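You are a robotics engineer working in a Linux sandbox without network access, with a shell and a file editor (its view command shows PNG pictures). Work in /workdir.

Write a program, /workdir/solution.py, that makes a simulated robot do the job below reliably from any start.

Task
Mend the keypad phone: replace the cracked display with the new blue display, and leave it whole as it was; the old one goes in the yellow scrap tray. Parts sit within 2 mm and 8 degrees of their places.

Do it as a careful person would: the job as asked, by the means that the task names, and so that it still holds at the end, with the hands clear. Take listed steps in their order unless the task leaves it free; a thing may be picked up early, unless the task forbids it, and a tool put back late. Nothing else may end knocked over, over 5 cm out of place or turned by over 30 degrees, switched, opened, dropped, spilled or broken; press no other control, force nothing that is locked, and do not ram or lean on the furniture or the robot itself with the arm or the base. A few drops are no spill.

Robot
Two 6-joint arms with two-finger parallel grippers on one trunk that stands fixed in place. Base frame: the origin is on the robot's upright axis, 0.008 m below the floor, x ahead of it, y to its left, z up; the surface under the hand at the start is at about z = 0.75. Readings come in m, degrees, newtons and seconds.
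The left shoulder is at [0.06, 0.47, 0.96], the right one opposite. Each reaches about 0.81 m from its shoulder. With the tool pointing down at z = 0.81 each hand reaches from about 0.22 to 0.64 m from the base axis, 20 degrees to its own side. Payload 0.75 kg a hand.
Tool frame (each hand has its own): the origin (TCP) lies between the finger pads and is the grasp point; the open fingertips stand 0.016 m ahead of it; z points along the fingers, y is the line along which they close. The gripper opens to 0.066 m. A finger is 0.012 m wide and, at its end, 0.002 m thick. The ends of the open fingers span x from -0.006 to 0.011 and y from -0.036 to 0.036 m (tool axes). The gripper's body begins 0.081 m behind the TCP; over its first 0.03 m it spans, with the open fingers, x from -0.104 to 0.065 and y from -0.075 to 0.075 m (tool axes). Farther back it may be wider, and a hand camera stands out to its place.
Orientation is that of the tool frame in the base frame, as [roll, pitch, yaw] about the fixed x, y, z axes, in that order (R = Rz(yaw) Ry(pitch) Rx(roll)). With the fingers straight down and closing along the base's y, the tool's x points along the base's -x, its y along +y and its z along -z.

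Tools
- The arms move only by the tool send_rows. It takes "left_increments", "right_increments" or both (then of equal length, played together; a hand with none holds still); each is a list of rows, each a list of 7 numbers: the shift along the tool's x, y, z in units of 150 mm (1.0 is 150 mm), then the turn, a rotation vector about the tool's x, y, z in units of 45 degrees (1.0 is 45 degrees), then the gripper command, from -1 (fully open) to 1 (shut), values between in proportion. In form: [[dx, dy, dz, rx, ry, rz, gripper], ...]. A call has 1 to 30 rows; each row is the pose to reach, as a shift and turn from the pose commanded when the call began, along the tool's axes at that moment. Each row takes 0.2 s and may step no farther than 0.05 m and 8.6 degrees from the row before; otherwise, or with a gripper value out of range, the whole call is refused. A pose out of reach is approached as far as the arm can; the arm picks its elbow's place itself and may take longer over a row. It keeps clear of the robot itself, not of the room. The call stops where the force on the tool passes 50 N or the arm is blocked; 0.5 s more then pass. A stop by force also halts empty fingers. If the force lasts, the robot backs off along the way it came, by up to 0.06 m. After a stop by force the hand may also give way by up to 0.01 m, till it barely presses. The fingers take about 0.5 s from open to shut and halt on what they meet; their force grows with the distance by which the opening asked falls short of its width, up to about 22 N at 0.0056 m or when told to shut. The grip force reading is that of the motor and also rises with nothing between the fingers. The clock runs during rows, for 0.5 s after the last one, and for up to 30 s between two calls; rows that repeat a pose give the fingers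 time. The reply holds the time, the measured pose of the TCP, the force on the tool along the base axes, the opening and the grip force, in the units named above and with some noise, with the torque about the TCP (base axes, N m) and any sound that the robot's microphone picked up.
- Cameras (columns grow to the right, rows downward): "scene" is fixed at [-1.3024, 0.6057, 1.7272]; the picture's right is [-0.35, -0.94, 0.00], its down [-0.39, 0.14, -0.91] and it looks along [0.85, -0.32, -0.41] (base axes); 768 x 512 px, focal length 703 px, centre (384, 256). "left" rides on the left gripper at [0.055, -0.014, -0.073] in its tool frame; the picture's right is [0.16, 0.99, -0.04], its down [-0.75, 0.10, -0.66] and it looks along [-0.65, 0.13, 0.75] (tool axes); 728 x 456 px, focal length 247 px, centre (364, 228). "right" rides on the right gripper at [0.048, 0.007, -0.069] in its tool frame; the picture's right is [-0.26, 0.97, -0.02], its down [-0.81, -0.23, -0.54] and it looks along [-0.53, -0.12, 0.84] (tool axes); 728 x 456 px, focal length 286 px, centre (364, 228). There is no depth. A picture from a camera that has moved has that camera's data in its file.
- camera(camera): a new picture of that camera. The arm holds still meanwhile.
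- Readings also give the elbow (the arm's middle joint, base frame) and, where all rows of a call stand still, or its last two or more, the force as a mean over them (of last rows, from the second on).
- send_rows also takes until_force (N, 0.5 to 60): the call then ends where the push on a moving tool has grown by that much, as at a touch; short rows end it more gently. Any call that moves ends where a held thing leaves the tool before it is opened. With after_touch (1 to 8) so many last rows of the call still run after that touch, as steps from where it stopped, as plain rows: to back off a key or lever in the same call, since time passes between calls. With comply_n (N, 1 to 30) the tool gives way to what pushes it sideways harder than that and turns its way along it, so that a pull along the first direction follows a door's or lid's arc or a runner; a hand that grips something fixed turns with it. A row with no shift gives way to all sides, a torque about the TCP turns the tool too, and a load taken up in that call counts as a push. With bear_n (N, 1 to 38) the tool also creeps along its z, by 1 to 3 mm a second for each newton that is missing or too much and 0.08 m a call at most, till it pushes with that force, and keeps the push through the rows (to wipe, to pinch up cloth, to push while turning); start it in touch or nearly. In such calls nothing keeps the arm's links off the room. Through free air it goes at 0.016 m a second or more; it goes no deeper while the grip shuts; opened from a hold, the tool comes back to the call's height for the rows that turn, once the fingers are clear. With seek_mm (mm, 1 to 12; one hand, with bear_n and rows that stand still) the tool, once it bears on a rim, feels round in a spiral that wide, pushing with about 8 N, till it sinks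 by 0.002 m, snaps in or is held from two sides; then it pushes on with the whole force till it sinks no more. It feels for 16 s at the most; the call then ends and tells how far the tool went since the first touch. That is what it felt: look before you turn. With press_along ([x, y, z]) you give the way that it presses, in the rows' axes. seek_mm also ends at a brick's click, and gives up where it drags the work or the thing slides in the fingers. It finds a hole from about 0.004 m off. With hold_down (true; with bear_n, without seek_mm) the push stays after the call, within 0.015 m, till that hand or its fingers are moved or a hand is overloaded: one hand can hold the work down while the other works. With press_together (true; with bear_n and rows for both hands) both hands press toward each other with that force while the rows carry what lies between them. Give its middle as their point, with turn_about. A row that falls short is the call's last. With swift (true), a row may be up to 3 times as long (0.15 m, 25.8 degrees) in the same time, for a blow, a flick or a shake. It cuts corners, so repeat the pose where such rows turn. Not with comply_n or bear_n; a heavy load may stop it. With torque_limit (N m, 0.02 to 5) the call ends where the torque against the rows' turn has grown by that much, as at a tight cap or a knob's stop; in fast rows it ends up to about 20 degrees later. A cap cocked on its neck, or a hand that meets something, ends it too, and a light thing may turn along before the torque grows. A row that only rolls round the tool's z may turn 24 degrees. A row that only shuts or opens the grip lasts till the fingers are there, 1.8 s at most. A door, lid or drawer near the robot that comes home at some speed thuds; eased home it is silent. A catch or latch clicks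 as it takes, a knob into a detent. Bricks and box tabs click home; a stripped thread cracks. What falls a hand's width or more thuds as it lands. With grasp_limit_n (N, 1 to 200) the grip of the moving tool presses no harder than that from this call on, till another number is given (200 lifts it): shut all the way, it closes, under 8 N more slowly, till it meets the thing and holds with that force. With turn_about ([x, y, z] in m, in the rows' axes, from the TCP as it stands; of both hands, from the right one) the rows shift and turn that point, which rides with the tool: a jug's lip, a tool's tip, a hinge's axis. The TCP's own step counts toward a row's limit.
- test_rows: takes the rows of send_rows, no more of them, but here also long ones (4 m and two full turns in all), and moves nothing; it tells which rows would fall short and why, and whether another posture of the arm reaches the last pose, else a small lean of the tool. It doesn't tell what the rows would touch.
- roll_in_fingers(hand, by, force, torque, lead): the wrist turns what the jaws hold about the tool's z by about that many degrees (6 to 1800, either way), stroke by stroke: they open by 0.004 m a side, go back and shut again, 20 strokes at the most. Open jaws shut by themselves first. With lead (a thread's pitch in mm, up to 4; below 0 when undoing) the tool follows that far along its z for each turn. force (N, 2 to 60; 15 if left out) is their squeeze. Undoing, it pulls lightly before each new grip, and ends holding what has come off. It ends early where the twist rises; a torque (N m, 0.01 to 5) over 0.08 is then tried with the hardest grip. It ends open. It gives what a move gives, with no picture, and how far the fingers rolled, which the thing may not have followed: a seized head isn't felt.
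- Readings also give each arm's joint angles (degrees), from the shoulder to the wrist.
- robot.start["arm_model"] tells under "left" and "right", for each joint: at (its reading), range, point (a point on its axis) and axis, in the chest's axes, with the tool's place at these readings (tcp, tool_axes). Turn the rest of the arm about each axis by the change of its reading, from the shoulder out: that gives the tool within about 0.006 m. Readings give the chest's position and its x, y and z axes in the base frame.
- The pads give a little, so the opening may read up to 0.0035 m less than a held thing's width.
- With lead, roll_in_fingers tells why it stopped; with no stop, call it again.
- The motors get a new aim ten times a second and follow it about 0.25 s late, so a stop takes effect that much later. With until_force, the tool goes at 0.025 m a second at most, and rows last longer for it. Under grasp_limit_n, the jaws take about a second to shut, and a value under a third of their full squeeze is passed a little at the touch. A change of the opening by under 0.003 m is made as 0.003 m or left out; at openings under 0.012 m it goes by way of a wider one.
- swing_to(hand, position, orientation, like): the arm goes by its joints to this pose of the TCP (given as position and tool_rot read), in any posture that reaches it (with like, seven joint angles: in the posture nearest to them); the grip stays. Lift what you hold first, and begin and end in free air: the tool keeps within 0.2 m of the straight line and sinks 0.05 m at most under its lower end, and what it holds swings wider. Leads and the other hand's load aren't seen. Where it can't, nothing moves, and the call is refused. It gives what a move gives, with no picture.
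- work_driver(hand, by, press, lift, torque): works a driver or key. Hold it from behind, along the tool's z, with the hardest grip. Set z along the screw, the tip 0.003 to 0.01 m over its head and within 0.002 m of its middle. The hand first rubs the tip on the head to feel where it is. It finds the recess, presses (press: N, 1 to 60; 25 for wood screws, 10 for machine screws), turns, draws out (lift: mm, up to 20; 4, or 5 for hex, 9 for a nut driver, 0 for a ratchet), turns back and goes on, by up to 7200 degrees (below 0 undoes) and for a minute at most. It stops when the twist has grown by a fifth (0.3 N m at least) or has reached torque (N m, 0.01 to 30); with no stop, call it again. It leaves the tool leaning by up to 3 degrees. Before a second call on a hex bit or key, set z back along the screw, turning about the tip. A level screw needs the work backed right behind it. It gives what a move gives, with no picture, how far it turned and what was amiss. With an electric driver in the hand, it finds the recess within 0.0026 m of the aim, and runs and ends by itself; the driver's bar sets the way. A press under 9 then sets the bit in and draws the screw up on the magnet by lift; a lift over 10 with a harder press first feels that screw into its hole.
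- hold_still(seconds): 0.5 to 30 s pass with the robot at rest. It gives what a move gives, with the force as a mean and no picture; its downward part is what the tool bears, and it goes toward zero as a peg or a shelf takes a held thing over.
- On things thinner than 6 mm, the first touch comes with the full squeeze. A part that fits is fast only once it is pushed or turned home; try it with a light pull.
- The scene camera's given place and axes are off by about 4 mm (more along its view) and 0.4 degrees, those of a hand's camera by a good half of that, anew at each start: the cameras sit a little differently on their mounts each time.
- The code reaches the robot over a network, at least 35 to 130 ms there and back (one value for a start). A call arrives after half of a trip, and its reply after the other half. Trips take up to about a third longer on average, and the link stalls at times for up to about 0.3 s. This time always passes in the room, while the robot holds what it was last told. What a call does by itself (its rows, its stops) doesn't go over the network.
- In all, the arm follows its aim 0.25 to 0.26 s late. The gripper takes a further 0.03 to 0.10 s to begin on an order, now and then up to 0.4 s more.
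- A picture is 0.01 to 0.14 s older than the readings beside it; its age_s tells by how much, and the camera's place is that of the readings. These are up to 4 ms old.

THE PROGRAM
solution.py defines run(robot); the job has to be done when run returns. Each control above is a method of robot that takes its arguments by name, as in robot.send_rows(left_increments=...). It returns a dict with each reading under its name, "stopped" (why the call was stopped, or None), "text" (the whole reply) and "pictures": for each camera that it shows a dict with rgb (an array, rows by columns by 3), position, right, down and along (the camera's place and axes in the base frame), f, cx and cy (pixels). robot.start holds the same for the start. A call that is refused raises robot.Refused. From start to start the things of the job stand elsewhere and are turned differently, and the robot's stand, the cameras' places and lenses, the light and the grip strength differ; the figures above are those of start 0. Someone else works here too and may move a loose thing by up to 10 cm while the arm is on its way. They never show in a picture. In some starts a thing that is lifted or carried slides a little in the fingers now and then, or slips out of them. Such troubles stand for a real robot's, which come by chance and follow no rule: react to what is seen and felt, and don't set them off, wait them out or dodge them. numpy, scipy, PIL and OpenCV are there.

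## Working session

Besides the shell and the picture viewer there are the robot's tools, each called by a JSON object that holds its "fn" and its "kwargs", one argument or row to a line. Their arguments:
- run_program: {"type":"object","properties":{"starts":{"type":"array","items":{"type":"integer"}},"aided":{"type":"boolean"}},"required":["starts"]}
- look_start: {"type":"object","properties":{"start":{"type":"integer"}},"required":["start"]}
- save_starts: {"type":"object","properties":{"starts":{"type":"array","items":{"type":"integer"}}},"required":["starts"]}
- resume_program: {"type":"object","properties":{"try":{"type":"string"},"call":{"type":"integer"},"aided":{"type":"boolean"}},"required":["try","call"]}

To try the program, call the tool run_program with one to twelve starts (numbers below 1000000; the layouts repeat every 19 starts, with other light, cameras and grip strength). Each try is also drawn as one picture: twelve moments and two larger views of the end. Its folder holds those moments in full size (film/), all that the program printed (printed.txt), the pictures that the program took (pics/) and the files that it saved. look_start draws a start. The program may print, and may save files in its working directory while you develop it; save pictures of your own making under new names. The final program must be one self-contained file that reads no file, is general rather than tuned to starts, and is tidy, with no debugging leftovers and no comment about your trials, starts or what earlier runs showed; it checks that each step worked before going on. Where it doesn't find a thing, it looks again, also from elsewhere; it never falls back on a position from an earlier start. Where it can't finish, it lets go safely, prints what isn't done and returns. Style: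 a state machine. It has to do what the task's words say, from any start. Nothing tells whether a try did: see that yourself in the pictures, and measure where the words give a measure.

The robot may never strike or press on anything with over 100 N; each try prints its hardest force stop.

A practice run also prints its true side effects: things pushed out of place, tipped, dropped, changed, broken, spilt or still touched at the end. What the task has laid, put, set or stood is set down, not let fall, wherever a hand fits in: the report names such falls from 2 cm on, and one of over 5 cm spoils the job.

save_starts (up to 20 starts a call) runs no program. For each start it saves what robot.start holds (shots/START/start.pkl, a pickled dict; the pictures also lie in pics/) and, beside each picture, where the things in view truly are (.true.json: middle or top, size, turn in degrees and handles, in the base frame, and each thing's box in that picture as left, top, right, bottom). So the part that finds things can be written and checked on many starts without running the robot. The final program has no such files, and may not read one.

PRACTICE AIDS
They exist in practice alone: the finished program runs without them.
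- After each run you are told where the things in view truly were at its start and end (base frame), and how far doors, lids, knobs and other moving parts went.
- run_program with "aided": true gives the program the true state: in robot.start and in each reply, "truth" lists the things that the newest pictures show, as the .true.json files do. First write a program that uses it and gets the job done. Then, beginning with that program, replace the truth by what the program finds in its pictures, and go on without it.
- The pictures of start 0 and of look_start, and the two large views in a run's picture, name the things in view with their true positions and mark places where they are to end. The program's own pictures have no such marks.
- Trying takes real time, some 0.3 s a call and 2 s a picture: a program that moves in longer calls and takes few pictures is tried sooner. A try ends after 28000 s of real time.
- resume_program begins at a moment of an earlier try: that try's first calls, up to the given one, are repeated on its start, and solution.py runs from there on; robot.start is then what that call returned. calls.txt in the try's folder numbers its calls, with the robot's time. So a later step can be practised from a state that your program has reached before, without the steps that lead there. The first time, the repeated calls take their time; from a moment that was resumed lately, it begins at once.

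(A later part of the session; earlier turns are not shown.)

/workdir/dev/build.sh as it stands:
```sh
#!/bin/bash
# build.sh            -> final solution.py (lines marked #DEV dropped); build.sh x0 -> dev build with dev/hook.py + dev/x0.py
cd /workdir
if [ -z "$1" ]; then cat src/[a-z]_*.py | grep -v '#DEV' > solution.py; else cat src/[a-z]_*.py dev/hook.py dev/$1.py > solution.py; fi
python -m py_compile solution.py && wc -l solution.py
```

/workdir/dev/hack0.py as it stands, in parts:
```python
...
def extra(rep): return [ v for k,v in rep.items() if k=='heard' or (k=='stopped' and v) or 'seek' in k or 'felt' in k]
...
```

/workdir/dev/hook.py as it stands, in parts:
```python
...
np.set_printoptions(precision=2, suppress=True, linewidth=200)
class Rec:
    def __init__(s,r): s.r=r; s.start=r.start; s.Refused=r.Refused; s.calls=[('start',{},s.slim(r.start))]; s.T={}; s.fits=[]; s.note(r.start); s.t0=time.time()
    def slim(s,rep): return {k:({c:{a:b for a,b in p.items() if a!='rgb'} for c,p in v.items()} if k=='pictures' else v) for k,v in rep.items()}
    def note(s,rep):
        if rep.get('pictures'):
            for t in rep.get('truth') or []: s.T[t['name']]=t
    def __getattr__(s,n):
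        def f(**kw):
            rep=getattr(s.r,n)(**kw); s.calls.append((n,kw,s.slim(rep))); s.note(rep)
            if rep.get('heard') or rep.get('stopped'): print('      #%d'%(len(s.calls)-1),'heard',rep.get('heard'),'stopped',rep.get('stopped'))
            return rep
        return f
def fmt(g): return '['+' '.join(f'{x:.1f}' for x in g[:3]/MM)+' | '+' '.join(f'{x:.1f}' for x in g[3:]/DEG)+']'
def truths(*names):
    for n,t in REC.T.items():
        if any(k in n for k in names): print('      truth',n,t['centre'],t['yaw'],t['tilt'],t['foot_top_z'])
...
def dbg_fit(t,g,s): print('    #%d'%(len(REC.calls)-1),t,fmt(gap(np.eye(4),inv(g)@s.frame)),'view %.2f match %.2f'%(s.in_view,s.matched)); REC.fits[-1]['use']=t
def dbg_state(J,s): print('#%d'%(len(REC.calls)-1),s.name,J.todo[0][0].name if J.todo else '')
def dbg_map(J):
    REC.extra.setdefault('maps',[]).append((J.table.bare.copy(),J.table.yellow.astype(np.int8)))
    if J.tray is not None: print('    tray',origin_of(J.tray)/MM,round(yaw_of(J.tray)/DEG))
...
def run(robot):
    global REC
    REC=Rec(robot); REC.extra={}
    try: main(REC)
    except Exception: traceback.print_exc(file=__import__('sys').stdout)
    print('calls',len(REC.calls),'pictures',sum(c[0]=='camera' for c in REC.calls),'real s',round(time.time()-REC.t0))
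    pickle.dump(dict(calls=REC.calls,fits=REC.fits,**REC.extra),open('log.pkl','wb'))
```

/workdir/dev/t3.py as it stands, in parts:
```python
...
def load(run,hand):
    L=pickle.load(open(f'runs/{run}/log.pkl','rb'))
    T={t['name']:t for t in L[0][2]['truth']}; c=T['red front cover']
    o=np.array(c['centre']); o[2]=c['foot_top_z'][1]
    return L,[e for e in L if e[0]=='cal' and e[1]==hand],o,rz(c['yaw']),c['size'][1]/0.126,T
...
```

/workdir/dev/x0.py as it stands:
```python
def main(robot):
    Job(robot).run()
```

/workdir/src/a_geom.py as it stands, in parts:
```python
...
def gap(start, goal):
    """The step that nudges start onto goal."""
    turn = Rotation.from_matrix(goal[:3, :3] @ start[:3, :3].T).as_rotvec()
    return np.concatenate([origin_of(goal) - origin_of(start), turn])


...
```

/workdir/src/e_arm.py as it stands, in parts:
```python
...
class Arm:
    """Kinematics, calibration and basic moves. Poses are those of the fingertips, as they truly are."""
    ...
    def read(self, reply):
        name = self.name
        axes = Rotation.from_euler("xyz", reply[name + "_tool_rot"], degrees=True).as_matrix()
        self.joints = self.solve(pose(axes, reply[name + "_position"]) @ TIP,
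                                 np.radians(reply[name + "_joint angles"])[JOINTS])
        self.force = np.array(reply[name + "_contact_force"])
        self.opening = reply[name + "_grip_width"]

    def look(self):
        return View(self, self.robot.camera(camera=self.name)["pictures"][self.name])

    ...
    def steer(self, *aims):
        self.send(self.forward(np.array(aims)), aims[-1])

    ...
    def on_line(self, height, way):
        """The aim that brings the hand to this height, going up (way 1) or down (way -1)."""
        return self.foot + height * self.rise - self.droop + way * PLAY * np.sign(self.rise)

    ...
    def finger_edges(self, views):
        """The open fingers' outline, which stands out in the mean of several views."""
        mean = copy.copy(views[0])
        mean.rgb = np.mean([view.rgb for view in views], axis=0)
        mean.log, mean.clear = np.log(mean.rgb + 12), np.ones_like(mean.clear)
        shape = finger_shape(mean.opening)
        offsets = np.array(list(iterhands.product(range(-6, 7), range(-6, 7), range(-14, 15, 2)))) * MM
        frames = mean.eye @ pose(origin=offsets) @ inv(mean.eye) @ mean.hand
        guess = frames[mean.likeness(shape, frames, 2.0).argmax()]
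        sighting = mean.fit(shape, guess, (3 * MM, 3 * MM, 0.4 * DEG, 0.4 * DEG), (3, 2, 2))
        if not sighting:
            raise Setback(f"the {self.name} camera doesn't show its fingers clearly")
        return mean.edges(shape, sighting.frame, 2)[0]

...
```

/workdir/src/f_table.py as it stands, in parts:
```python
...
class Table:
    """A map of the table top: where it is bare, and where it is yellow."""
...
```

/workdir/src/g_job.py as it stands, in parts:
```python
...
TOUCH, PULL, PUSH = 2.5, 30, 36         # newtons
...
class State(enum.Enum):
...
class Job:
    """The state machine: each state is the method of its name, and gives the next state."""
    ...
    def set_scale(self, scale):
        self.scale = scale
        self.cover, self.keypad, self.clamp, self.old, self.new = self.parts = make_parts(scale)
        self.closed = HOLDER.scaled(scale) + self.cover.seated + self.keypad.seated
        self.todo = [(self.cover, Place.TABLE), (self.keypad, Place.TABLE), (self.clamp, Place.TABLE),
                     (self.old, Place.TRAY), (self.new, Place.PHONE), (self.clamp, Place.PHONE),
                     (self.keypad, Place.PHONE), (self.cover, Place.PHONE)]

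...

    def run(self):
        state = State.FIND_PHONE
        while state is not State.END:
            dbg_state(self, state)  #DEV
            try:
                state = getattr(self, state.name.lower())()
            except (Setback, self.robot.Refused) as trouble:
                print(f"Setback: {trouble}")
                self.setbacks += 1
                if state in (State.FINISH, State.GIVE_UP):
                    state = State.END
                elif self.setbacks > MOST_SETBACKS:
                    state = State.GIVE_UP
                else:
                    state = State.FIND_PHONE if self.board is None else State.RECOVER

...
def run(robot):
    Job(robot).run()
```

```bash
cd /workdir && sed -i 's/iterhands/itertools/' src/e_arm.py && python - <<'E'
s=open('/workdir/dev/hook.py').read()
s=s.replace('class Rec:','''import builtins
DEVLOG=open('dev.txt','w')
def print(*a,**k):
    builtins.print(*a,file=DEVLOG,flush=True)
    if a and str(a[0]).startswith(('Setback','Not done','calls')): builtins.print(*a)
class Rec:''',1)
open('/workdir/dev/hook.py','w').write(s)
E
dev/build.sh x0; python -m pyflakes solution.py 2>&1 | head
```

```text
1153 solution.py
python3.13: No module named pyflakes
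```

{"fn": "run_program", "kwargs": {
  "starts": [0,3],
  "aided": true
}}

```text
start 0: the program ran to its end; ended at 710 s after 513 calls; force stops 0; side effects: none; picture: runs/017_start0/film.png
truly, at the start (base frame, m): new blue display middle [0.4, -0.235, 0.766], turned 83.0 degrees; white keypad middle [0.35, -0.061, 0.775], turned -88.0 degrees; keypad phone body middle [0.381, -0.06, 0.766], turned -88.0 degrees; steel display clamp middle [0.406, -0.059, 0.774], turned -88.0 degrees; red front cover middle [0.381, -0.06, 0.776], turned -88.0 degrees; cracked display middle [0.404, -0.059, 0.772], turned -88.0 degrees; scrap top [0.406, 0.135, 0.754], turned -101.0 degrees; spare part board middle [0.401, -0.233, 0.756], turned -100.0 degrees; leaflet middle [0.615, -0.121, 0.9], turned -98.0 degrees; yellow scrap tray middle [0.406, 0.135, 0.762], turned -101.0 degrees; brass thumb nut middle [0.29, 0.352, 0.765], turned -84.0 degrees; yellow screen adapter middle [0.372, 0.361, 0.768], turned -84.0 degrees
truly, at the end (base frame, m): new blue display middle [0.407, -0.157, 0.753], turned -77.0 degrees; white keypad middle [0.35, -0.061, 0.775], turned -88.0 degrees; keypad phone body middle [0.381, -0.06, 0.766], turned -88.0 degrees; steel display clamp middle [0.406, -0.059, 0.774], turned -88.0 degrees; red front cover middle [0.381, -0.06, 0.776], turned -88.0 degrees; cracked display middle [0.404, -0.06, 0.772], turned -88.0 degrees; scrap top [0.406, 0.135, 0.754], turned -101.0 degrees; brass thumb nut middle [0.29, 0.352, 0.765], turned -84.0 degrees; yellow screen adapter middle [0.372, 0.361, 0.768], turned -84.0 degrees; fixture parts board middle [0.368, 0.404, 0.756], turned -84.0 degrees; blue processor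 board middle [0.459, 0.371, 0.766], turned -84.0 degrees; spare part board middle [0.401, -0.233, 0.756], turned -100.0 degrees; yellow scrap tray middle [0.406, 0.135, 0.762], turned -101.0 degrees; board test fixture middle [0.356, 0.596, 0.779], turned -76.0 degrees; leaflet middle [0.615, -0.121, 0.9], turned -98.0 degrees
Setback: the right arm was stopped: stopped in row 12 (right hand): the held thing left the tool; the commanded pose is now the measured one
calls 514 pictures 61 real s 452

start 3: the program ran to its end; ended at 187 s after 138 calls; force stops 0; side effects: kp cover is still touched; picture: runs/017_start3/film.png
truly, at the start (base frame, m): new blue display middle [0.397, -0.268, 0.699], turned -62.0 degrees; white keypad middle [0.409, -0.084, 0.705], turned -96.0 degrees; keypad phone body middle [0.437, -0.087, 0.698], turned -96.0 degrees; red front cover middle [0.437, -0.087, 0.705], turned -96.0 degrees; cracked display middle [0.457, -0.09, 0.703], turned -96.0 degrees; scrap top [0.494, 0.075, 0.689], turned -98.0 degrees; spare part board middle [0.397, -0.265, 0.691], turned -85.0 degrees; yellow scrap tray middle [0.494, 0.075, 0.695], turned -98.0 degrees; brass thumb nut middle [0.379, 0.289, 0.698], turned -103.0 degrees; yellow screen adapter middle [0.446, 0.274, 0.7], turned -103.0 degrees; leaflet middle [0.687, -0.082, 0.802], turned -99.0 degrees; blue processor board middle [0.518, 0.258, 0.698], turned -103.0 degrees; fixture parts board middle [0.454, 0.308, 0.691], turned -103.0 degrees; brass thumb nut middle [0.393, 0.355, 0.698], turned -103.0 degrees; red power adapter middle [0.461, 0.34, 0.7], turned -103.0 degrees; green radio board middle [0.532, 0.324, 0.698], turned -103.0 degrees
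truly, at the end (base frame, m): new blue display middle [0.397, -0.268, 0.699], turned -62.0 degrees; white keypad middle [0.273, -0.353, 0.938], turned -89.0 degrees; keypad phone body middle [0.302, -0.352, 0.931], turned -90.0 degrees; steel display clamp middle [0.325, -0.352, 0.938], turned -90.0 degrees; red front cover middle [0.302, -0.353, 0.939], turned -89.0 degrees; cracked display middle [0.322, -0.352, 0.937], turned -90.0 degrees; scrap top [0.494, 0.075, 0.689], turned -98.0 degrees; brass thumb nut middle [0.393, 0.355, 0.698], turned -103.0 degrees; brass thumb nut middle [0.379, 0.289, 0.698], turned -103.0 degrees; spare part board middle [0.397, -0.265, 0.691], turned -85.0 degrees; red power adapter middle [0.461, 0.34, 0.7], turned -103.0 degrees; yellow screen adapter middle [0.446, 0.274, 0.7], turned -103.0 degrees; fixture parts board middle [0.454, 0.308, 0.691], turned -103.0 degrees; green radio board middle [0.532, 0.324, 0.698], turned -103.0 degrees; blue processor board middle [0.518, 0.258, 0.698], turned -103.0 degrees; board test fixture middle [0.522, 0.456, 0.708], turned -96.0 degrees
Setback: something is in the way of the front cover
Setback: something is in the way of the front cover
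Setback: something is in the way of the front cover
Setback: something is in the way of the front cover
Setback: something is in the way of the front cover
Setback: something is in the way of the front cover
Setback: something is in the way of the front cover
Setback: something is in the way of the front cover
Not done: front cover on the table; keypad on the table; display clamp on the table; cracked display in the scrap tray; new display in the phone; display clamp in the phone; keypad in the phone; front cover in the phone
calls 139 pictures 25 real s 138
```

```bash
cd /workdir && sed -n 1,62p runs/017_start3/dev.txt; echo; grep -v '^        \.' runs/017_start0/dev.txt
```

```text
#0 FIND_PHONE front cover
#1 CALIBRATE front cover
    left res 0.18 8 scale [89.58 89.58 78.72] phone [429.03 -96.81 702.76]
    right res 0.19 8 scale [89.65 89.65 79.89] phone [432.91 -84.96 701.81]
#37 SURVEY front cover
    tray [490.5   79.   688.63] 84
#51 PLAN front cover
    right cost 12.4 quarters 0 lean 0 State.PARK
#53 TAKE front cover
    #56 take [0.0 0.0 0.6 | -0.1 0.3 -0.0] view 0.78 match 0.93
        . 58 settle 12.2 [2.3 -0.8 15.1 | -1.1 -0.5 0.1] [0.9 0.3 1.7]
        . 59 settle 12.2 [0.6 -0.4 12.6 | -0.8 -0.1 0.4] [0.4 0.4 1.7]
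    #60 take [0.3 -0.2 -0.3 | -0.1 0.4 0.0] view 0.81 match 0.94
        . 61 creep 0.0 10.9 [-0.4 -0.4 9.8 | -0.7 -0.0 0.5] [0.4 1.2 1.3]
        . 62 creep 0.0 7.8 [-0.1 -1.7 6.6 | -0.6 0.1 0.4] [-0.2 -1.   1.9]
        . 63 creep 0.0 4.6 [0.3 -0.8 4.6 | -0.2 0.0 0.3] [0.5 0.4 1.2]
        . 64 creep 0.0 2.6 [-0.7 -1.6 1.5 | -0.5 0.3 0.3] [-1.6 -1.1  1.6]
        . 65 creep 0.0 0.0 [-0.7 -1.8 -1.5 | -0.5 0.3 0.2] [-1.5 -1.4  1.9]
    width 46.2 for 46.6 [-0.5 -0.1 -1.4 | 0.0 0.2 0.3]
        . 67 creep 0.0 2.0 [-0.2 -0.0 0.2 | -0.1 -0.1 -0.0] [ 1.8  2.3 -2.9]
      #68 heard pop stopped None
        . 68 creep 1.4 2.2 [-0.5 -0.2 1.5 | -0.3 0.0 0.0] [ 1.7  1.9 -4.1]
        . 69 creep 2.0 3.5 [-0.4 -0.1 2.0 | -0.3 0.0 0.0] [ 2.2  3.1 -3.7]
        . 70 creep 3.5 4.0 [-0.7 -0.3 2.8 | -0.4 0.2 0.0] [ 0.4  0.  -3.6]
        . 71 creep 4.9 4.8 [1.2 0.3 6.0 | -0.3 -0.3 0.1] [ 1.5  1.3 -3.6]
        . 72 creep 3.3 8.0 [0.4 -0.5 7.3 | -0.6 -0.0 0.1] [ 2.6  0.8 -3.7]
        . 73 creep 4.1 8.0 [0.1 -0.8 7.6 | -0.7 0.1 0.1] [-0.1  1.1 -3.6]
#73 PARK front cover
    spot [ 324.   -176.    692.62] yaw 0 cost 1.2 margin 16
        . 77 settle 10.0 [1.7 -0.7 11.3 | -0.6 -0.1 0.1] [-0.3  0.9  0.4]
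        . 78 creep 0.0 9.3 [0.4 -2.2 8.5 | -0.9 0.2 0.1] [-0.6 -0.8  0.9]
        . 79 creep 0.0 6.5 [0.2 -2.2 8.1 | -0.9 0.3 0.1] [-1.8 -1.7  7.1]
        . 80 creep 1.2 6.1 [0.5 -2.1 8.0 | -0.8 0.2 0.1] [-3.  -2.7 11.2]
    touch [0.5 -2.1 8.0 | -0.8 0.2 0.1] [-3.  -2.7 11.2]
Setback: something is in the way of the front cover
#80 RECOVER front cover
#81 PARK front cover
    spot [ 324.   -176.    692.62] yaw 0 cost 1.2 margin 16
        . 85 settle 10.0 [0.0 -1.5 10.2 | -1.1 0.6 0.5] [1.2 0.2 0.5]
        . 86 creep 0.0 8.2 [0.6 -1.3 8.6 | -0.7 0.1 0.1] [ 1.1 -0.1  1.8]
        . 87 creep 0.3 6.6 [0.5 -1.1 8.3 | -0.6 0.2 0.1] [ 0.2 -0.4  5.7]
        . 88 creep 1.7 6.3 [0.6 -1.0 8.3 | -0.6 0.1 0.1] [-1.  -0.7  8.7]
    touch [0.6 -1.0 8.3 | -0.6 0.1 0.1] [-1.  -0.7  8.7]
Setback: something is in the way of the front cover
#88 RECOVER front cover
#89 PARK front cover
    spot [ 324.   -176.    692.62] yaw 0 cost 1.2 margin 16
        . 93 settle 10.0 [0.7 -0.8 10.2 | -0.7 0.3 0.5] [-0.5  0.1  0.4]
        . 94 creep 0.0 8.2 [0.0 -1.2 8.7 | -0.7 0.4 0.5] [-0.3  0.6  1. ]
        . 95 creep 0.4 6.7 [0.2 -1.0 8.2 | -0.6 0.3 0.4] [-0.6 -1.2  6.1]
        . 96 creep 1.6 6.2 [0.4 -0.7 8.2 | -0.5 0.3 0.4] [-1.3 -1.  10.1]
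    touch [0.4 -0.7 8.2 | -0.5 0.3 0.4] [-1.3 -1.  10.1]
Setback: something is in the way of the front cover
#96 RECOVER front cover
#97 PARK front cover
    spot [ 324.   -176.    692.62] yaw 0 cost 1.2 margin 16
        . 101 settle 10.0 [-0.4 -1.4 9.6 | -0.9 0.5 0.3] [-0.3 -0.3  0.1]
        . 102 creep 0.0 7.6 [0.6 -0.4 8.1 | -0.7 0.2 0.3] [-0.5 -0.5 10.7]
        . 103 creep 0.3 6.1 [0.7 -0.3 8.0 | -0.7 0.1 0.3] [-1.3 -0.8 15.6]
        . 104 creep 1.8 6.0 [0.9 -0.2 8.0 | -0.5 -0.1 0.3] [-1.7 -1.4 15.9]
    touch [0.9 -0.2 8.0 | -0.5 -0.1 0.3] [-1.7 -1.4 15.9]
Setback: something is in the way of the front cover

#0 FIND_PHONE front cover
#1 CALIBRATE front cover
    left res 0.18 8 scale [98.54 98.54 98.19] phone [392.57 -47.91 771.95]
    right res 0.19 8 scale [98.77 98.77 99.27] phone [389.03 -60.14 770.11]
#37 SURVEY front cover
    tray [415.05 133.38 752.76] 80
#51 PLAN front cover
    right cost 12.3 quarters 0 lean 0 State.PARK
#53 TAKE front cover
    #56 take [-0.1 -0.1 1.0 | -0.1 0.4 -0.1] view 0.86 match 0.95
    #61 take [0.6 -0.2 -0.4 | -0.1 0.3 -0.0] view 0.87 match 0.85
    width 51.1 for 51.4 [-0.1 -0.3 -0.7 | -0.0 -0.1 -0.2]
      #70 heard pop stopped None
#75 PARK front cover
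    spot [ 280.   -168.    758.69] yaw 0 cost 1.3 margin 16
    touch [-0.1 -1.0 0.1 | -0.1 -0.1 -0.2] [-0.4 -1.5  7.3]
#89 NEXT front cover
#89 PLAN keypad
    right cost 12.2 quarters 0 lean 0 State.PARK
#89 TAKE keypad
    #93 take [0.0 -0.4 0.9 | 0.3 -0.2 -0.2] view 1.00 match 0.97
    #98 take [0.2 -0.0 -0.0 | 0.3 -0.1 -0.1] view 1.00 match 0.90
    width 40.9 for 41.5 [-1.0 0.3 -1.3 | -0.0 0.2 0.2]
#117 PARK keypad
    spot [264.   -80.   759.68] yaw 0 cost 1.1 margin 16
    touch [0.6 -0.4 0.5 | 0.0 0.2 -0.4] [-2.1 -3.1  9.9]
#128 NEXT keypad
#128 PLAN display clamp
    right cost 12.4 quarters 0 lean 0 State.PARK
#128 TAKE display clamp
    #132 take [0.8 -0.2 0.8 | 0.2 -0.4 -0.0] view 1.00 match 0.99
    #138 take [-0.3 -0.2 0.2 | 0.2 -0.5 0.0] view 1.00 match 0.98
    width 43.1 for 43.5 [-0.3 0.1 -1.4 | 0.2 0.2 -0.0]
      #148 heard pop stopped None
#152 PARK display clamp
    spot [256.    -8.   754.72] yaw 0 cost 1.5 margin 16
    touch [1.0 -0.1 0.1 | 0.4 -0.0 -0.4] [ 0.9  1.6 10.9]
#165 NEXT display clamp
#165 PLAN cracked display
    right cost 12.4 quarters 0 lean 0 State.PARK
#165 TAKE cracked display
    #169 take [-0.6 -0.1 1.4 | 0.4 -1.8 0.1] view 1.00 match 0.86
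    #174 take [0.0 -0.2 0.2 | 0.5 -1.6 0.1] view 1.00 match 0.86
    width 36.9 for 37.5 [-0.7 -0.2 -1.4 | 0.1 0.0 -0.1]
#187 PARK cracked display
    spot [256.    60.   754.72] yaw 0 cost 2.5 margin 16
    touch [0.1 0.2 1.5 | 0.5 -0.4 0.0] [-1.7 -4.5  4.9]
#201 PLAN cracked display
    left cost 0.2 quarters 0 lean 0 State.SCRAP
#203 TAKE cracked display
    #206 take [0.1 0.4 -1.0 | -0.4 -1.3 -0.1] view 1.00 match 0.86
    #211 take [0.4 0.2 -0.5 | -0.3 -1.4 0.1] view 1.00 match 0.86
    width 36.9 for 37.5 [-0.4 0.8 -0.5 | 0.2 0.2 0.0]
#221 SCRAP cracked display
    tray [409.88 135.53 752.76] 85
    touch [0.5 -1.4 1.2 | -0.4 0.1 -0.1] [ 0.6 -0.1 12.7]
#234 NEXT cracked display
#234 PLAN new display
    right cost 2.4 quarters 0 lean 0 State.INSERT
#236 TAKE new display
    #240 take [-5.0 1.8 -8.7 | -0.1 1.2 -0.1] view 1.00 match 0.91
    #245 take [-0.3 0.3 0.7 | -0.0 1.3 0.1] view 1.00 match 0.84
    width 36.9 for 37.5 [1.2 1.5 -0.0 | 0.4 -0.1 -0.1]
#252 INSERT new display
      #255 heard None stopped stopped in row 12 (right hand): the held thing left the tool; the commanded pose is now the measured one
Setback: the right arm was stopped: stopped in row 12 (right hand): the held thing left the tool; the commanded pose is now the measured one
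#255 RECOVER new display
#256 SEARCH new display
    tray [414.92 131.67 752.76] 81
#270 PLAN new display
    left cost 12.1 quarters 0 lean 0 State.PARK
#270 TAKE new display
    #273 take [3.8 12.6 -9.5 | 0.2 0.3 -0.3] view 1.00 match 0.63
#273 PLAN new display
    left cost 12.1 quarters 0 lean 0 State.PARK
#273 TAKE new display
    #276 take [0.6 0.3 -0.2 | 0.2 0.3 0.0] view 1.00 match 0.62
    #281 take [0.0 0.3 -1.3 | 0.3 0.2 -0.0] view 1.00 match 0.64
    width 36.9 for 37.5 [-0.4 1.0 -1.7 | 0.0 0.4 0.2]
#289 PARK new display
    spot [252.    60.   754.72] yaw 0 cost 2.5 margin 16
    touch [1.3 0.3 1.7 | 0.1 -0.2 -0.0] [-0.5  1.9 13.7]
#301 PLAN new display
    right cost 1.4 quarters 0 lean 0 State.INSERT
#303 TAKE new display
    #307 take [0.5 0.1 -0.8 | 0.4 -1.5 0.0] view 1.00 match 0.59
    #311 take [0.2 -0.0 -0.4 | 0.5 -1.3 0.2] view 1.00 match 0.61
    width 36.9 for 37.5 [1.0 -0.8 -2.7 | -0.0 -0.2 -0.0]
#324 INSERT new display
    #332 held [0.1 -0.9 0.5 | 0.5 -1.1 -0.0] view 0.80 match 0.65
    #332 body [0.6 -0.2 1.1 | 0.5 -0.2 -0.0] view 0.42 match 0.97
    peck [-0.4 -0.1 2.1 | -0.0 0.2 0.3] [-0.7 -1.7  7.6] []
    peck [-0.2 -0.2 1.9 | -0.1 -0.0 0.2] [-0.9 -1.7 10.1] []
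    peck [-0.3 0.1 2.0 | 0.2 -0.1 0.0] [-0.4  0.5  4.8] []
    peck [0.7 0.7 2.0 | 0.1 -0.2 -0.2] [0.7 1.  8.5] []
    peck [0.0 -0.7 2.1 | 0.1 0.0 0.0] [-4.3 -5.3  7.4] []
    peck [-0.1 -0.9 1.8 | -0.1 -0.1 0.1] [ 0.6 -0.3 11.8] []
#373 CHECK new display
    #375 body [0.1 0.0 -0.1 | 0.2 -0.2 0.0] view 0.43 match 0.98
    #375 check [-1.2 0.1 -0.1 | -0.2 -1.2 -0.4] view 1.00 match 0.59
      truth new blue display [0.407, -0.157, 0.753] -77.0 0 [0.75, 0.756]
      truth keypad phone body [0.381, -0.06, 0.766] -88.0 0 [0.761, 0.771]
      truth steel display clamp [0.251, -0.008, 0.752] -90.0 0 [0.75, 0.755]
      truth cracked display [0.404, -0.059, 0.772] -88.0 0 [0.769, 0.775]
#375 NEXT new display
#375 PLAN display clamp
    right cost 0.5 quarters 0 lean 0 State.INSERT
#375 TAKE display clamp
    #379 take [-0.4 0.2 -0.3 | 0.1 -0.4 0.0] view 1.00 match 0.90
    #382 take [0.3 -0.3 -0.0 | 0.1 -0.2 -0.1] view 1.00 match 0.80
    width 43.1 for 43.5 [1.7 -1.5 -0.3 | 0.1 -0.2 -0.2]
#393 INSERT display clamp
    #399 held [-0.0 -1.6 0.6 | 0.4 -0.3 0.2] view 0.90 match 0.92
    #399 body [-0.0 -0.1 0.1 | 0.1 -0.1 -0.0] view 0.36 match 0.99
    peck [0.4 0.4 4.3 | 0.3 -0.1 0.2] [ 1.2  1.8 10.3] []
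      #409 heard snap stopped None
    peck [0.1 -0.4 -0.3 | 0.5 0.0 -0.2] [ 0.7  1.5 13.4] ['snap']
#411 CHECK display clamp
    #413 body [0.1 -0.2 0.1 | 0.2 -0.1 0.0] view 0.41 match 0.99
    #413 check [-0.0 0.0 -0.6 | -0.0 0.0 -0.1] view 1.00 match 0.94
      truth keypad phone body [0.381, -0.06, 0.766] -88.0 0 [0.761, 0.771]
      truth steel display clamp [0.406, -0.059, 0.774] -88.0 0 [0.771, 0.777]
#413 NEXT display clamp
#413 PLAN keypad
    right cost 0.2 quarters 0 lean 0 State.INSERT
#413 TAKE keypad
    #417 take [-0.3 0.4 -0.1 | 0.0 -0.2 0.2] view 1.00 match 1.00
    #422 take [0.2 -0.2 0.1 | 0.1 -0.3 0.0] view 1.00 match 0.90
    width 40.9 for 41.5 [-0.4 -0.5 -0.7 | -0.3 0.1 0.1]
#438 INSERT keypad
    #443 held [0.8 -0.7 -1.0 | 0.8 -1.7 0.5] view 1.00 match 0.80
    #443 body [-0.2 -0.1 -0.8 | -0.2 -0.1 -0.4] view 0.61 match 0.97
    peck [1.4 1.7 1.9 | 0.4 -0.1 -0.0] [-0.1  0.2  8. ] []
    peck [0.6 1.8 1.6 | 0.4 0.0 0.1] [-0.3 -1.2 11.7] []
    peck [0.8 -0.0 0.4 | 0.5 0.1 0.1] [-1.3  0.8 13.1] []
#464 CHECK keypad
    #466 body [-0.0 0.3 0.1 | -0.3 0.2 0.1] view 1.00 match 0.99
    #466 check [0.2 -0.2 0.1 | 0.2 -0.5 -0.3] view 1.00 match 0.90
      truth white keypad [0.35, -0.061, 0.775] -88.0 0 [0.769, 0.78]
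      truth keypad phone body [0.381, -0.06, 0.766] -88.0 0 [0.761, 0.771]
#466 NEXT keypad
#466 PLAN front cover
    right cost 0.3 quarters 0 lean 0 State.INSERT
#466 TAKE front cover
    #470 take [0.8 2.1 -0.0 | 0.0 0.8 2.3] view 0.88 match 0.73
    #474 take [-0.1 0.1 -0.5 | 0.1 0.4 0.0] view 0.87 match 0.79
    width 51.1 for 51.4 [0.1 -0.5 -0.9 | -0.1 -0.1 -0.0]
#487 INSERT front cover
    #494 held [0.0 -0.5 0.5 | -0.0 0.2 -0.1] view 0.80 match 0.75
    #494 body [-0.6 -0.4 0.4 | 0.0 0.1 0.4] view 0.28 match 1.00
    peck [0.3 0.0 1.2 | 0.2 0.2 0.0] [-2.3 -2.9 12.5] []
      #503 heard snap stopped None
    push [0.3 -0.4 0.3 | 0.2 -0.1 0.1] [-3.1 -2.2 22.6] ['snap']
#509 CHECK front cover
    #511 body [-0.3 -0.5 0.2 | -0.2 0.3 0.3] view 0.53 match 0.98
    #511 check [0.1 0.2 -0.0 | -0.1 0.4 -0.2] view 0.86 match 0.85
      truth keypad phone body [0.381, -0.06, 0.766] -88.0 0 [0.761, 0.771]
      truth red front cover [0.381, -0.06, 0.776] -88.0 0 [0.771, 0.781]
#511 NEXT front cover
#511 FINISH 
calls 514 pictures 61 real s 452
```

```bash
cd /workdir && ls runs/017_start3/pics | tail -8; grep -n "pop" -B6 -A6 runs/017_start0/dev.txt | cut -c1-110; for r in 013_start1 014_start2 014_start3 014_start4; do echo $r; cut -c1-150 runs/$r/printed.txt | head -14; done
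```

```text
060_left.json
060_left.png
062_left.json
062_left.png
069_right.json
069_right.png
074_right.json
074_right.png
17-        . 64 creep 0.0 5.1 [-0.1 0.2 5.1 | -0.1 -0.1 0.1] [-0.1  0.3  1.9]
18-        . 65 creep 0.0 3.1 [-0.5 -0.2 3.4 | -0.0 -0.2 0.0] [0.6 0.7 1.4]
19-        . 66 creep 0.2 1.4 [-0.6 -0.6 0.5 | -0.1 -0.1 -0.1] [0.4 0.3 1. ]
20-        . 67 creep 0.0 0.0 [-0.1 -0.5 0.2 | -0.0 -0.2 -0.1] [0.6 0.1 0.9]
21-    width 51.1 for 51.4 [-0.1 -0.3 -0.7 | -0.0 -0.1 -0.2]
22-        . 69 creep 0.0 2.0 [-0.1 0.1 -0.1 | -0.1 -0.1 0.0] [ 2.   3.2 -3.9]
23:      #70 heard pop stopped None
24-        . 70 creep 1.6 1.9 [0.0 0.4 3.0 | -0.1 -0.1 0.0] [ 3.   3.4 -1.4]
25-        . 71 creep 0.5 5.0 [0.2 -0.6 3.8 | -0.4 -0.1 0.1] [ 2.4  3.6 -2.2]
26-        . 72 creep 1.5 5.8 [-0.5 -1.7 3.9 | -0.7 0.1 0.0] [ 0.5  0.7 -2.3]
27-        . 73 creep 3.3 5.9 [0.1 -0.8 6.3 | -0.5 -0.1 0.0] [ 0.3  0.5 -2.5]
28-        . 74 creep 2.8 8.3 [0.1 -0.7 7.9 | -0.4 -0.2 0.0] [ 1.1 -0.1 -3.1]
29-        . 75 creep 3.3 9.9 [-0.0 -0.8 9.6 | -0.5 -0.1 0.0] [-0.1  1.2 -2.6]
--
92-        . 142 creep 0.0 0.9 [0.9 1.4 2.7 | 0.3 -0.1 0.1] [1.2 1.3 1.6]
93-        . 143 creep 1.3 0.7 [0.3 0.8 0.8 | 0.3 -0.0 -0.1] [0.1 0.9 2. ]
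94-        . 144 creep 1.5 0.0 [-0.3 0.2 -1.0 | 0.1 0.1 -0.0] [-0.1 -0.8  2.1]
95-    width 43.1 for 43.5 [-0.3 0.1 -1.4 | 0.2 0.2 -0.0]
96-        . 146 creep 0.0 2.0 [-0.1 0.0 -0.0 | 0.0 0.0 -0.0] [ 5.2  5.9 -2.9]
97-        . 147 creep 1.5 2.0 [-0.1 0.1 0.1 | 0.0 0.0 0.0] [  2.9   3.5 -10. ]
98:      #148 heard pop stopped None
99-        . 148 creep 3.3 2.1 [-0.1 0.3 3.3 | -0.1 -0.0 0.0] [ 0.8  1.6 -1.7]
100-        . 149 creep 1.9 5.3 [-0.2 0.1 5.5 | -0.0 0.0 0.0] [ 0.9 -0.4 -1.4]
101-        . 150 creep 1.7 6.0 [-0.2 -0.0 5.5 | -0.1 -0.0 0.0] [ 0.6  1.1 -3. ]
102-        . 151 creep 2.2 6.0 [-0.5 -0.3 5.5 | -0.1 0.1 0.0] [-0.8  0.1 -2.7]
103-        . 152 creep 2.6 6.0 [-0.1 -0.8 6.3 | -0.2 -0.0 0.0] [ 1.1  1.  -2. ]
104-#152 PARK display clamp
013_start1
phone [485.48  87.15 764.68] main left 1
left off [-0.17  0.6  -1.03  3.55  2.04 -1.39 -0.22  0.13  0.33] mount [-1.09  0.49  4.03] [-0.   -0.04 -0.21] res 0.221 wob [0.03 0.03 0.02 0.02 0.04
scale [99.06 99.06 88.96] phone [464.72  62.63 762.94] -0.35066992053187596
      truth keypad phone body [0.475, 0.073, 0.758] -89.0 0 [0.754, 0.763]
      truth red front cover [0.475, 0.073, 0.767] -89.0 0 [0.763, 0.771]
[0.052, 0.126, 0.008]
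right off [ 0.28 -0.56  0.73 -1.98 -1.17 -1.19 -0.13  0.06  0.64] mount [-0.88 -0.76  0.43] [-0.31  0.33  0.21] res 0.214 wob [0.02 0.04 0.02 0.02 0.0
own [481.26  67.98 766.75]
lean 8.0
25 [0.0 0.3 0.1 | 0.0 0.1 0.1] 0.9170731707317074
4 [0.2 0.2 -0.0 | 0.0 0.1 0.1] 0.86 settle 3 [0.1 0.4 -0.4 | 0.1 0.1 -0.2] [ 0.03 -0.06 -0.13  0.26  0.18  0.03]
4 [0.2 0.1 0.1 | 0.1 0.1 0.1] 0.86 settle 4 [0.5 -0.3 1.3 | -0.1 -0.1 0.0] [ 0.   -0.16 -0.14  0.52  0.11  0.08]
  touch [-0.3 0.8 1.1 | 0.2 -0.0 -0.1] [-3.   2.5  1.4]
  touch [-0.3 0.8 1.1 | 0.2 -0.0 -0.1] [-1.   0.6  0.7]
014_start2
right res 0.194 8 scale [90.37 90.37 87.01] [0.047, 0.115, 0.008] z 694.5990540249296 [0.693, 0.702]
at   [-1.4 -1.6 1.5 | -0.3 0.2 0.2] [-2.1 -1.7  2.1] cover[-0.3 0.2 0.2 | 0.1 0.4 0.1] eypad[0.1 0.2 0.3 | 0.0 -0.1 -0.0]
      #31 heard pop stopped None
shut [1.0 -0.6 3.8 | -0.5 -0.4 0.4] [1.8 1.9 2.7] cover[-0.3 -0.4 0.5 | 0.9 0.2 -0.0] eypad[-0.1 -0.5 0.2 | -0.0 -0.1 -0.2]
0.0469 0.04698991536487551
neut [1.0 -0.6 5.0 | -0.8 -0.7 0.7] [-3.6 -4.   0.9] cover[-0.3 -0.4 1.7 | 0.7 -0.4 0.3] eypad[0.1 -0.6 0.3 | 0.1 -0.0 -0.1]
lift [0.7 -0.7 5.6 | -1.0 -0.5 0.7] [-3.3 -3.4 -0.3] cover[-0.2 -0.5 2.6 | 1.0 -0.0 0.3] eypad[0.1 -0.5 0.3 | -0.0 0.1 -0.1]
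      truth keypad phone body [0.386, -0.028, 0.689] -97.0 0 [0.685, 0.693]
calls 39 pictures 14 real s 40
014_start3
right res 0.187 8 scale [89.67 89.67 79.74] [0.047, 0.114, 0.008] z 701.1604814477298 [0.702, 0.709]
at   [-1.7 -2.7 -0.6 | -0.3 0.2 0.1] [-3.1 -1.7  0.6] cover[-0.1 0.1 0.1 | -0.1 0.5 -0.1] eypad[0.0 0.2 0.6 | -0.1 -0.2 -0.0]
      #32 heard pop stopped None
shut [-0.7 -1.2 0.9 | -0.4 -0.1 0.4] [-0.4  0.3 -0.7] cover[-0.9 -0.8 0.5 | 0.5 0.3 -0.0] eypad[-0.7 -0.4 0.6 | 0.2 -0.3 0.1]
0.0462 0.04662676300716308
neut [-0.4 -0.5 2.0 | -0.7 -0.3 0.5] [-2.5 -1.   1.8] cover[-1.4 -0.2 1.7 | 0.5 -0.5 0.3] eypad[-0.6 -0.3 0.6 | -0.2 -0.2 0.2]
lift [-0.6 -0.6 2.0 | -0.7 -0.3 0.5] [-0.7  0.9 -0.2] cover[-1.4 -0.4 1.6 | 0.5 -0.3 0.3] eypad[-0.8 -0.3 0.5 | -0.1 -0.3 0.2]
lift [-0.8 -0.8 2.0 | -0.8 -0.2 0.5] [ 2.1  4.  -0.7] cover[-1.3 -0.5 1.6 | 0.7 -0.1 0.2] eypad[-0.6 -0.3 0.6 | -0.1 -0.1 0.1]
lift [-1.0 -0.8 2.9 | -0.9 -0.1 0.5] [ 4.9  4.  -3.2] cover[-1.0 -0.5 2.3 | 0.2 0.3 0.3] eypad[-0.8 -0.3 0.6 | -0.1 -0.2 0.2]
lift [-1.7 -2.1 4.2 | -1.1 0.0 0.5] [ 2.6  5.1 -1.8] cover[-1.8 -1.6 3.8 | -0.0 0.5 0.3] eypad[-0.7 -0.3 0.7 | 0.0 0.1 0.3]
      truth keypad phone body [0.437, -0.087, 0.698] -96.0 0 [0.694, 0.702]
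calls 46 pictures 17 real s 42
014_start4
left res 0.173 8 scale [94.82 94.82 91.37] [0.05, 0.121, 0.009] z 771.7318153261343 [0.77, 0.779]
at   [-0.2 -0.4 1.0 | -0.1 0.0 -0.1] [ 0.5 -0.2  1.8] cover[-0.4 -0.2 0.2 | 0.1 0.4 0.1] eypad[-0.2 -0.2 1.0 | 1.4 -1.2 -0.5]
      #36 heard pop stopped None
shut [-0.5 -0.6 0.9 | 0.2 -0.2 -0.2] [ 1.3 -1.3  0.5] cover[-1.2 -0.7 0.1 | 0.2 0.3 -0.2] eypad[-0.9 -0.4 0.8 | 0.9 -1.0 -0.8]
0.0491 0.049305557466936066
neut [0.2 0.0 0.9 | 0.4 -0.4 -0.2] [-2.2  1.1  1.5] cover[-1.2 -0.1 0.5 | 0.3 -0.0 -0.1] eypad[-0.9 -0.2 0.5 | -0.1 -0.3 -0.4]
lift [-0.6 0.7 1.1 | 0.7 -0.2 -0.0] [-1.6  0.6 -0.3] cover[-1.6 0.5 0.3 | 0.7 0.5 0.3] eypad[-0.9 0.3 0.9 | -0.7 -0.3 -0.4]
lift [-0.1 0.0 3.2 | 0.6 -0.3 -0.0] [ 0.7 -1.8 -0.6] cover[-1.2 0.2 2.5 | 0.3 0.1 0.2] eypad[-0.8 0.0 0.6 | -0.3 -0.1 -0.2]
lift [-0.2 0.0 3.6 | 0.6 -0.3 -0.0] [ 1.9 -2.3 -3.2] cover[-1.3 0.2 3.2 | 0.3 0.4 0.1] eypad[-0.8 0.1 0.6 | -0.3 -0.2 -0.2]
lift [-1.2 1.2 4.2 | 1.0 -0.0 -0.1] [ 1.5 -2.  -2.6] cover[-2.4 1.2 3.4 | 0.7 0.4 0.6] eypad[-0.8 0.1 0.4 | -0.1 -0.6 -0.2]
      truth keypad phone body [0.47, 0.094, 0.765] -87.0 0 [0.761, 0.77]
calls 50 pictures 17 real s 44
```

```bash
cd /workdir && head -3 runs/017_start3/calls.txt | cut -c1-150 && python - <<'E'
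s=open('/workdir/dev/hook.py').read()
a=s.index('def dbg_state'); b=s.index('def dbg_map')
s=s[:a]+'''def enc(J,v):
    if isinstance(v,Arm): return ('@arm',v.name)
    if isinstance(v,Part): return ('@part',J.parts.index(v))
    if isinstance(v,enum.Enum): return ('@enum',type(v).__name__,v.name)
    if isinstance(v,Table): return ('@table',v.height,np.packbits(v.bare),v.yellow.astype(np.int8))
    if isinstance(v,(list,tuple)): return type(v)(enc(J,x) for x in v)
    return v
def snapshot(J,s):
    return dict(state=s.name,job={k:enc(J,v) for k,v in vars(J).items() if k not in('robot','closed')},parts=[{k:v for k,v in vars(p).items() if k in('frame','tries')} for p in J.parts],
        arms={a.name:{k:copy.deepcopy(v) for k,v in vars(a).items() if k!='robot'} for a in J.arms})
def restore(blob):
    import zlib,base64
    start,call,S=pickle.loads(zlib.decompress(base64.b64decode(blob))); REC.start=start; REC.calls=[('start',{},start)]+[('skipped',{},{})]*call
    J=Job(REC); J.set_scale(S['job']['scale']); arms={a.name:a for a in J.arms}; parts=J.parts
    def dec(v):
        if isinstance(v,tuple) and v and isinstance(v[0],str):
            if v[0]=='@arm': return arms[v[1]]
            if v[0]=='@part': return parts[v[1]]
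            if v[0]=='@enum': return globals()[v[1]][v[2]]
            if v[0]=='@table': t=Table(v[1]); t.bare=np.unpackbits(v[2])[:t.bare.size].reshape(t.bare.shape)>0; t.yellow=v[3]*1.0; return t
        return type(v)(dec(x) for x in v) if isinstance(v,(list,tuple)) else v
    vars(J).update({k:dec(v) for k,v in S['job'].items()})
    for p,d in zip(parts,S['parts']): vars(p).update(d)
    for n,d in S['arms'].items(): vars(arms[n]).update(d)
    return J,State[S['state']]
def dbg_state(J,s):
    print('#%d'%(len(REC.calls)-1),s.name,J.todo[0][0].name if J.todo else ''); REC.extra.setdefault('snaps',{}).setdefault(len(REC.calls)-1,snapshot(J,s))
    if STOP and STOP(J,s): raise KeyboardInterrupt
STOP=None
'''+s[b:]
s=s.replace("    except Exception: traceback","    except KeyboardInterrupt: pass\n    except Exception: traceback")
open('/workdir/dev/hook.py','w').write(s)
s=open('/workdir/src/g_job.py').read()
s=s.replace("    def run(self):\n        state = State.FIND_PHONE\n","    def run(self, state=State.FIND_PHONE):\n")
open('/workdir/src/g_job.py','w').write(s)
E
cat > dev/resume.py <<'E'
# resume.py RUN CALL [xN] : dev build that restores the Job at that call; dev/xN.py may define exp(J,state)
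import sys,pickle,zlib,base64,os
d=pickle.load(open(f'/workdir/runs/{sys.argv[1]}/log.pkl','rb')); c=int(sys.argv[2])
blob=base64.b64encode(zlib.compress(pickle.dumps((d['calls'][0][2],c,d['snaps'][c])))).decode()
body=open(f'/workdir/dev/{sys.argv[3]}.py').read() if len(sys.argv)>3 else 'def exp(J,s): J.run(s)\n'
open('/workdir/dev/xr.py','w').write(body+f'def main(robot): exp(*restore({blob!r}))\n'); os.system('/workdir/dev/build.sh xr')
E
cat > dev/x4.py <<'E'
# slow pull on the cover with a shallow grasp: which lets go first, and at what force
_creep=Arm.creep
def creep(self,height,force):
    if force==PULL:
        self.sounds.clear()
        for e in np.arange(-3,20,1.0):
            self.steer(self.on_line(0,1)+e*self.give); print('   pull',e,fmt(gap(self.goal,self.hand)),self.force)
            if self.sounds: break
    _creep(self,height,force)
Arm.creep=creep
_mp=make_parts
def make_parts(scale):
    P=_mp(scale); P[0].depth*=4.5/6.5; return P
def STOP(J,s):
    if s is State.PARK: J.arm.look(); truths('body','cover'); return True
def main(robot):
    Job(robot).run()
E
dev/build.sh x4
```

```text
1 0.1 s camera
2 2.7 s send_rows
3 4.5 s send_rows
1196 solution.py
```

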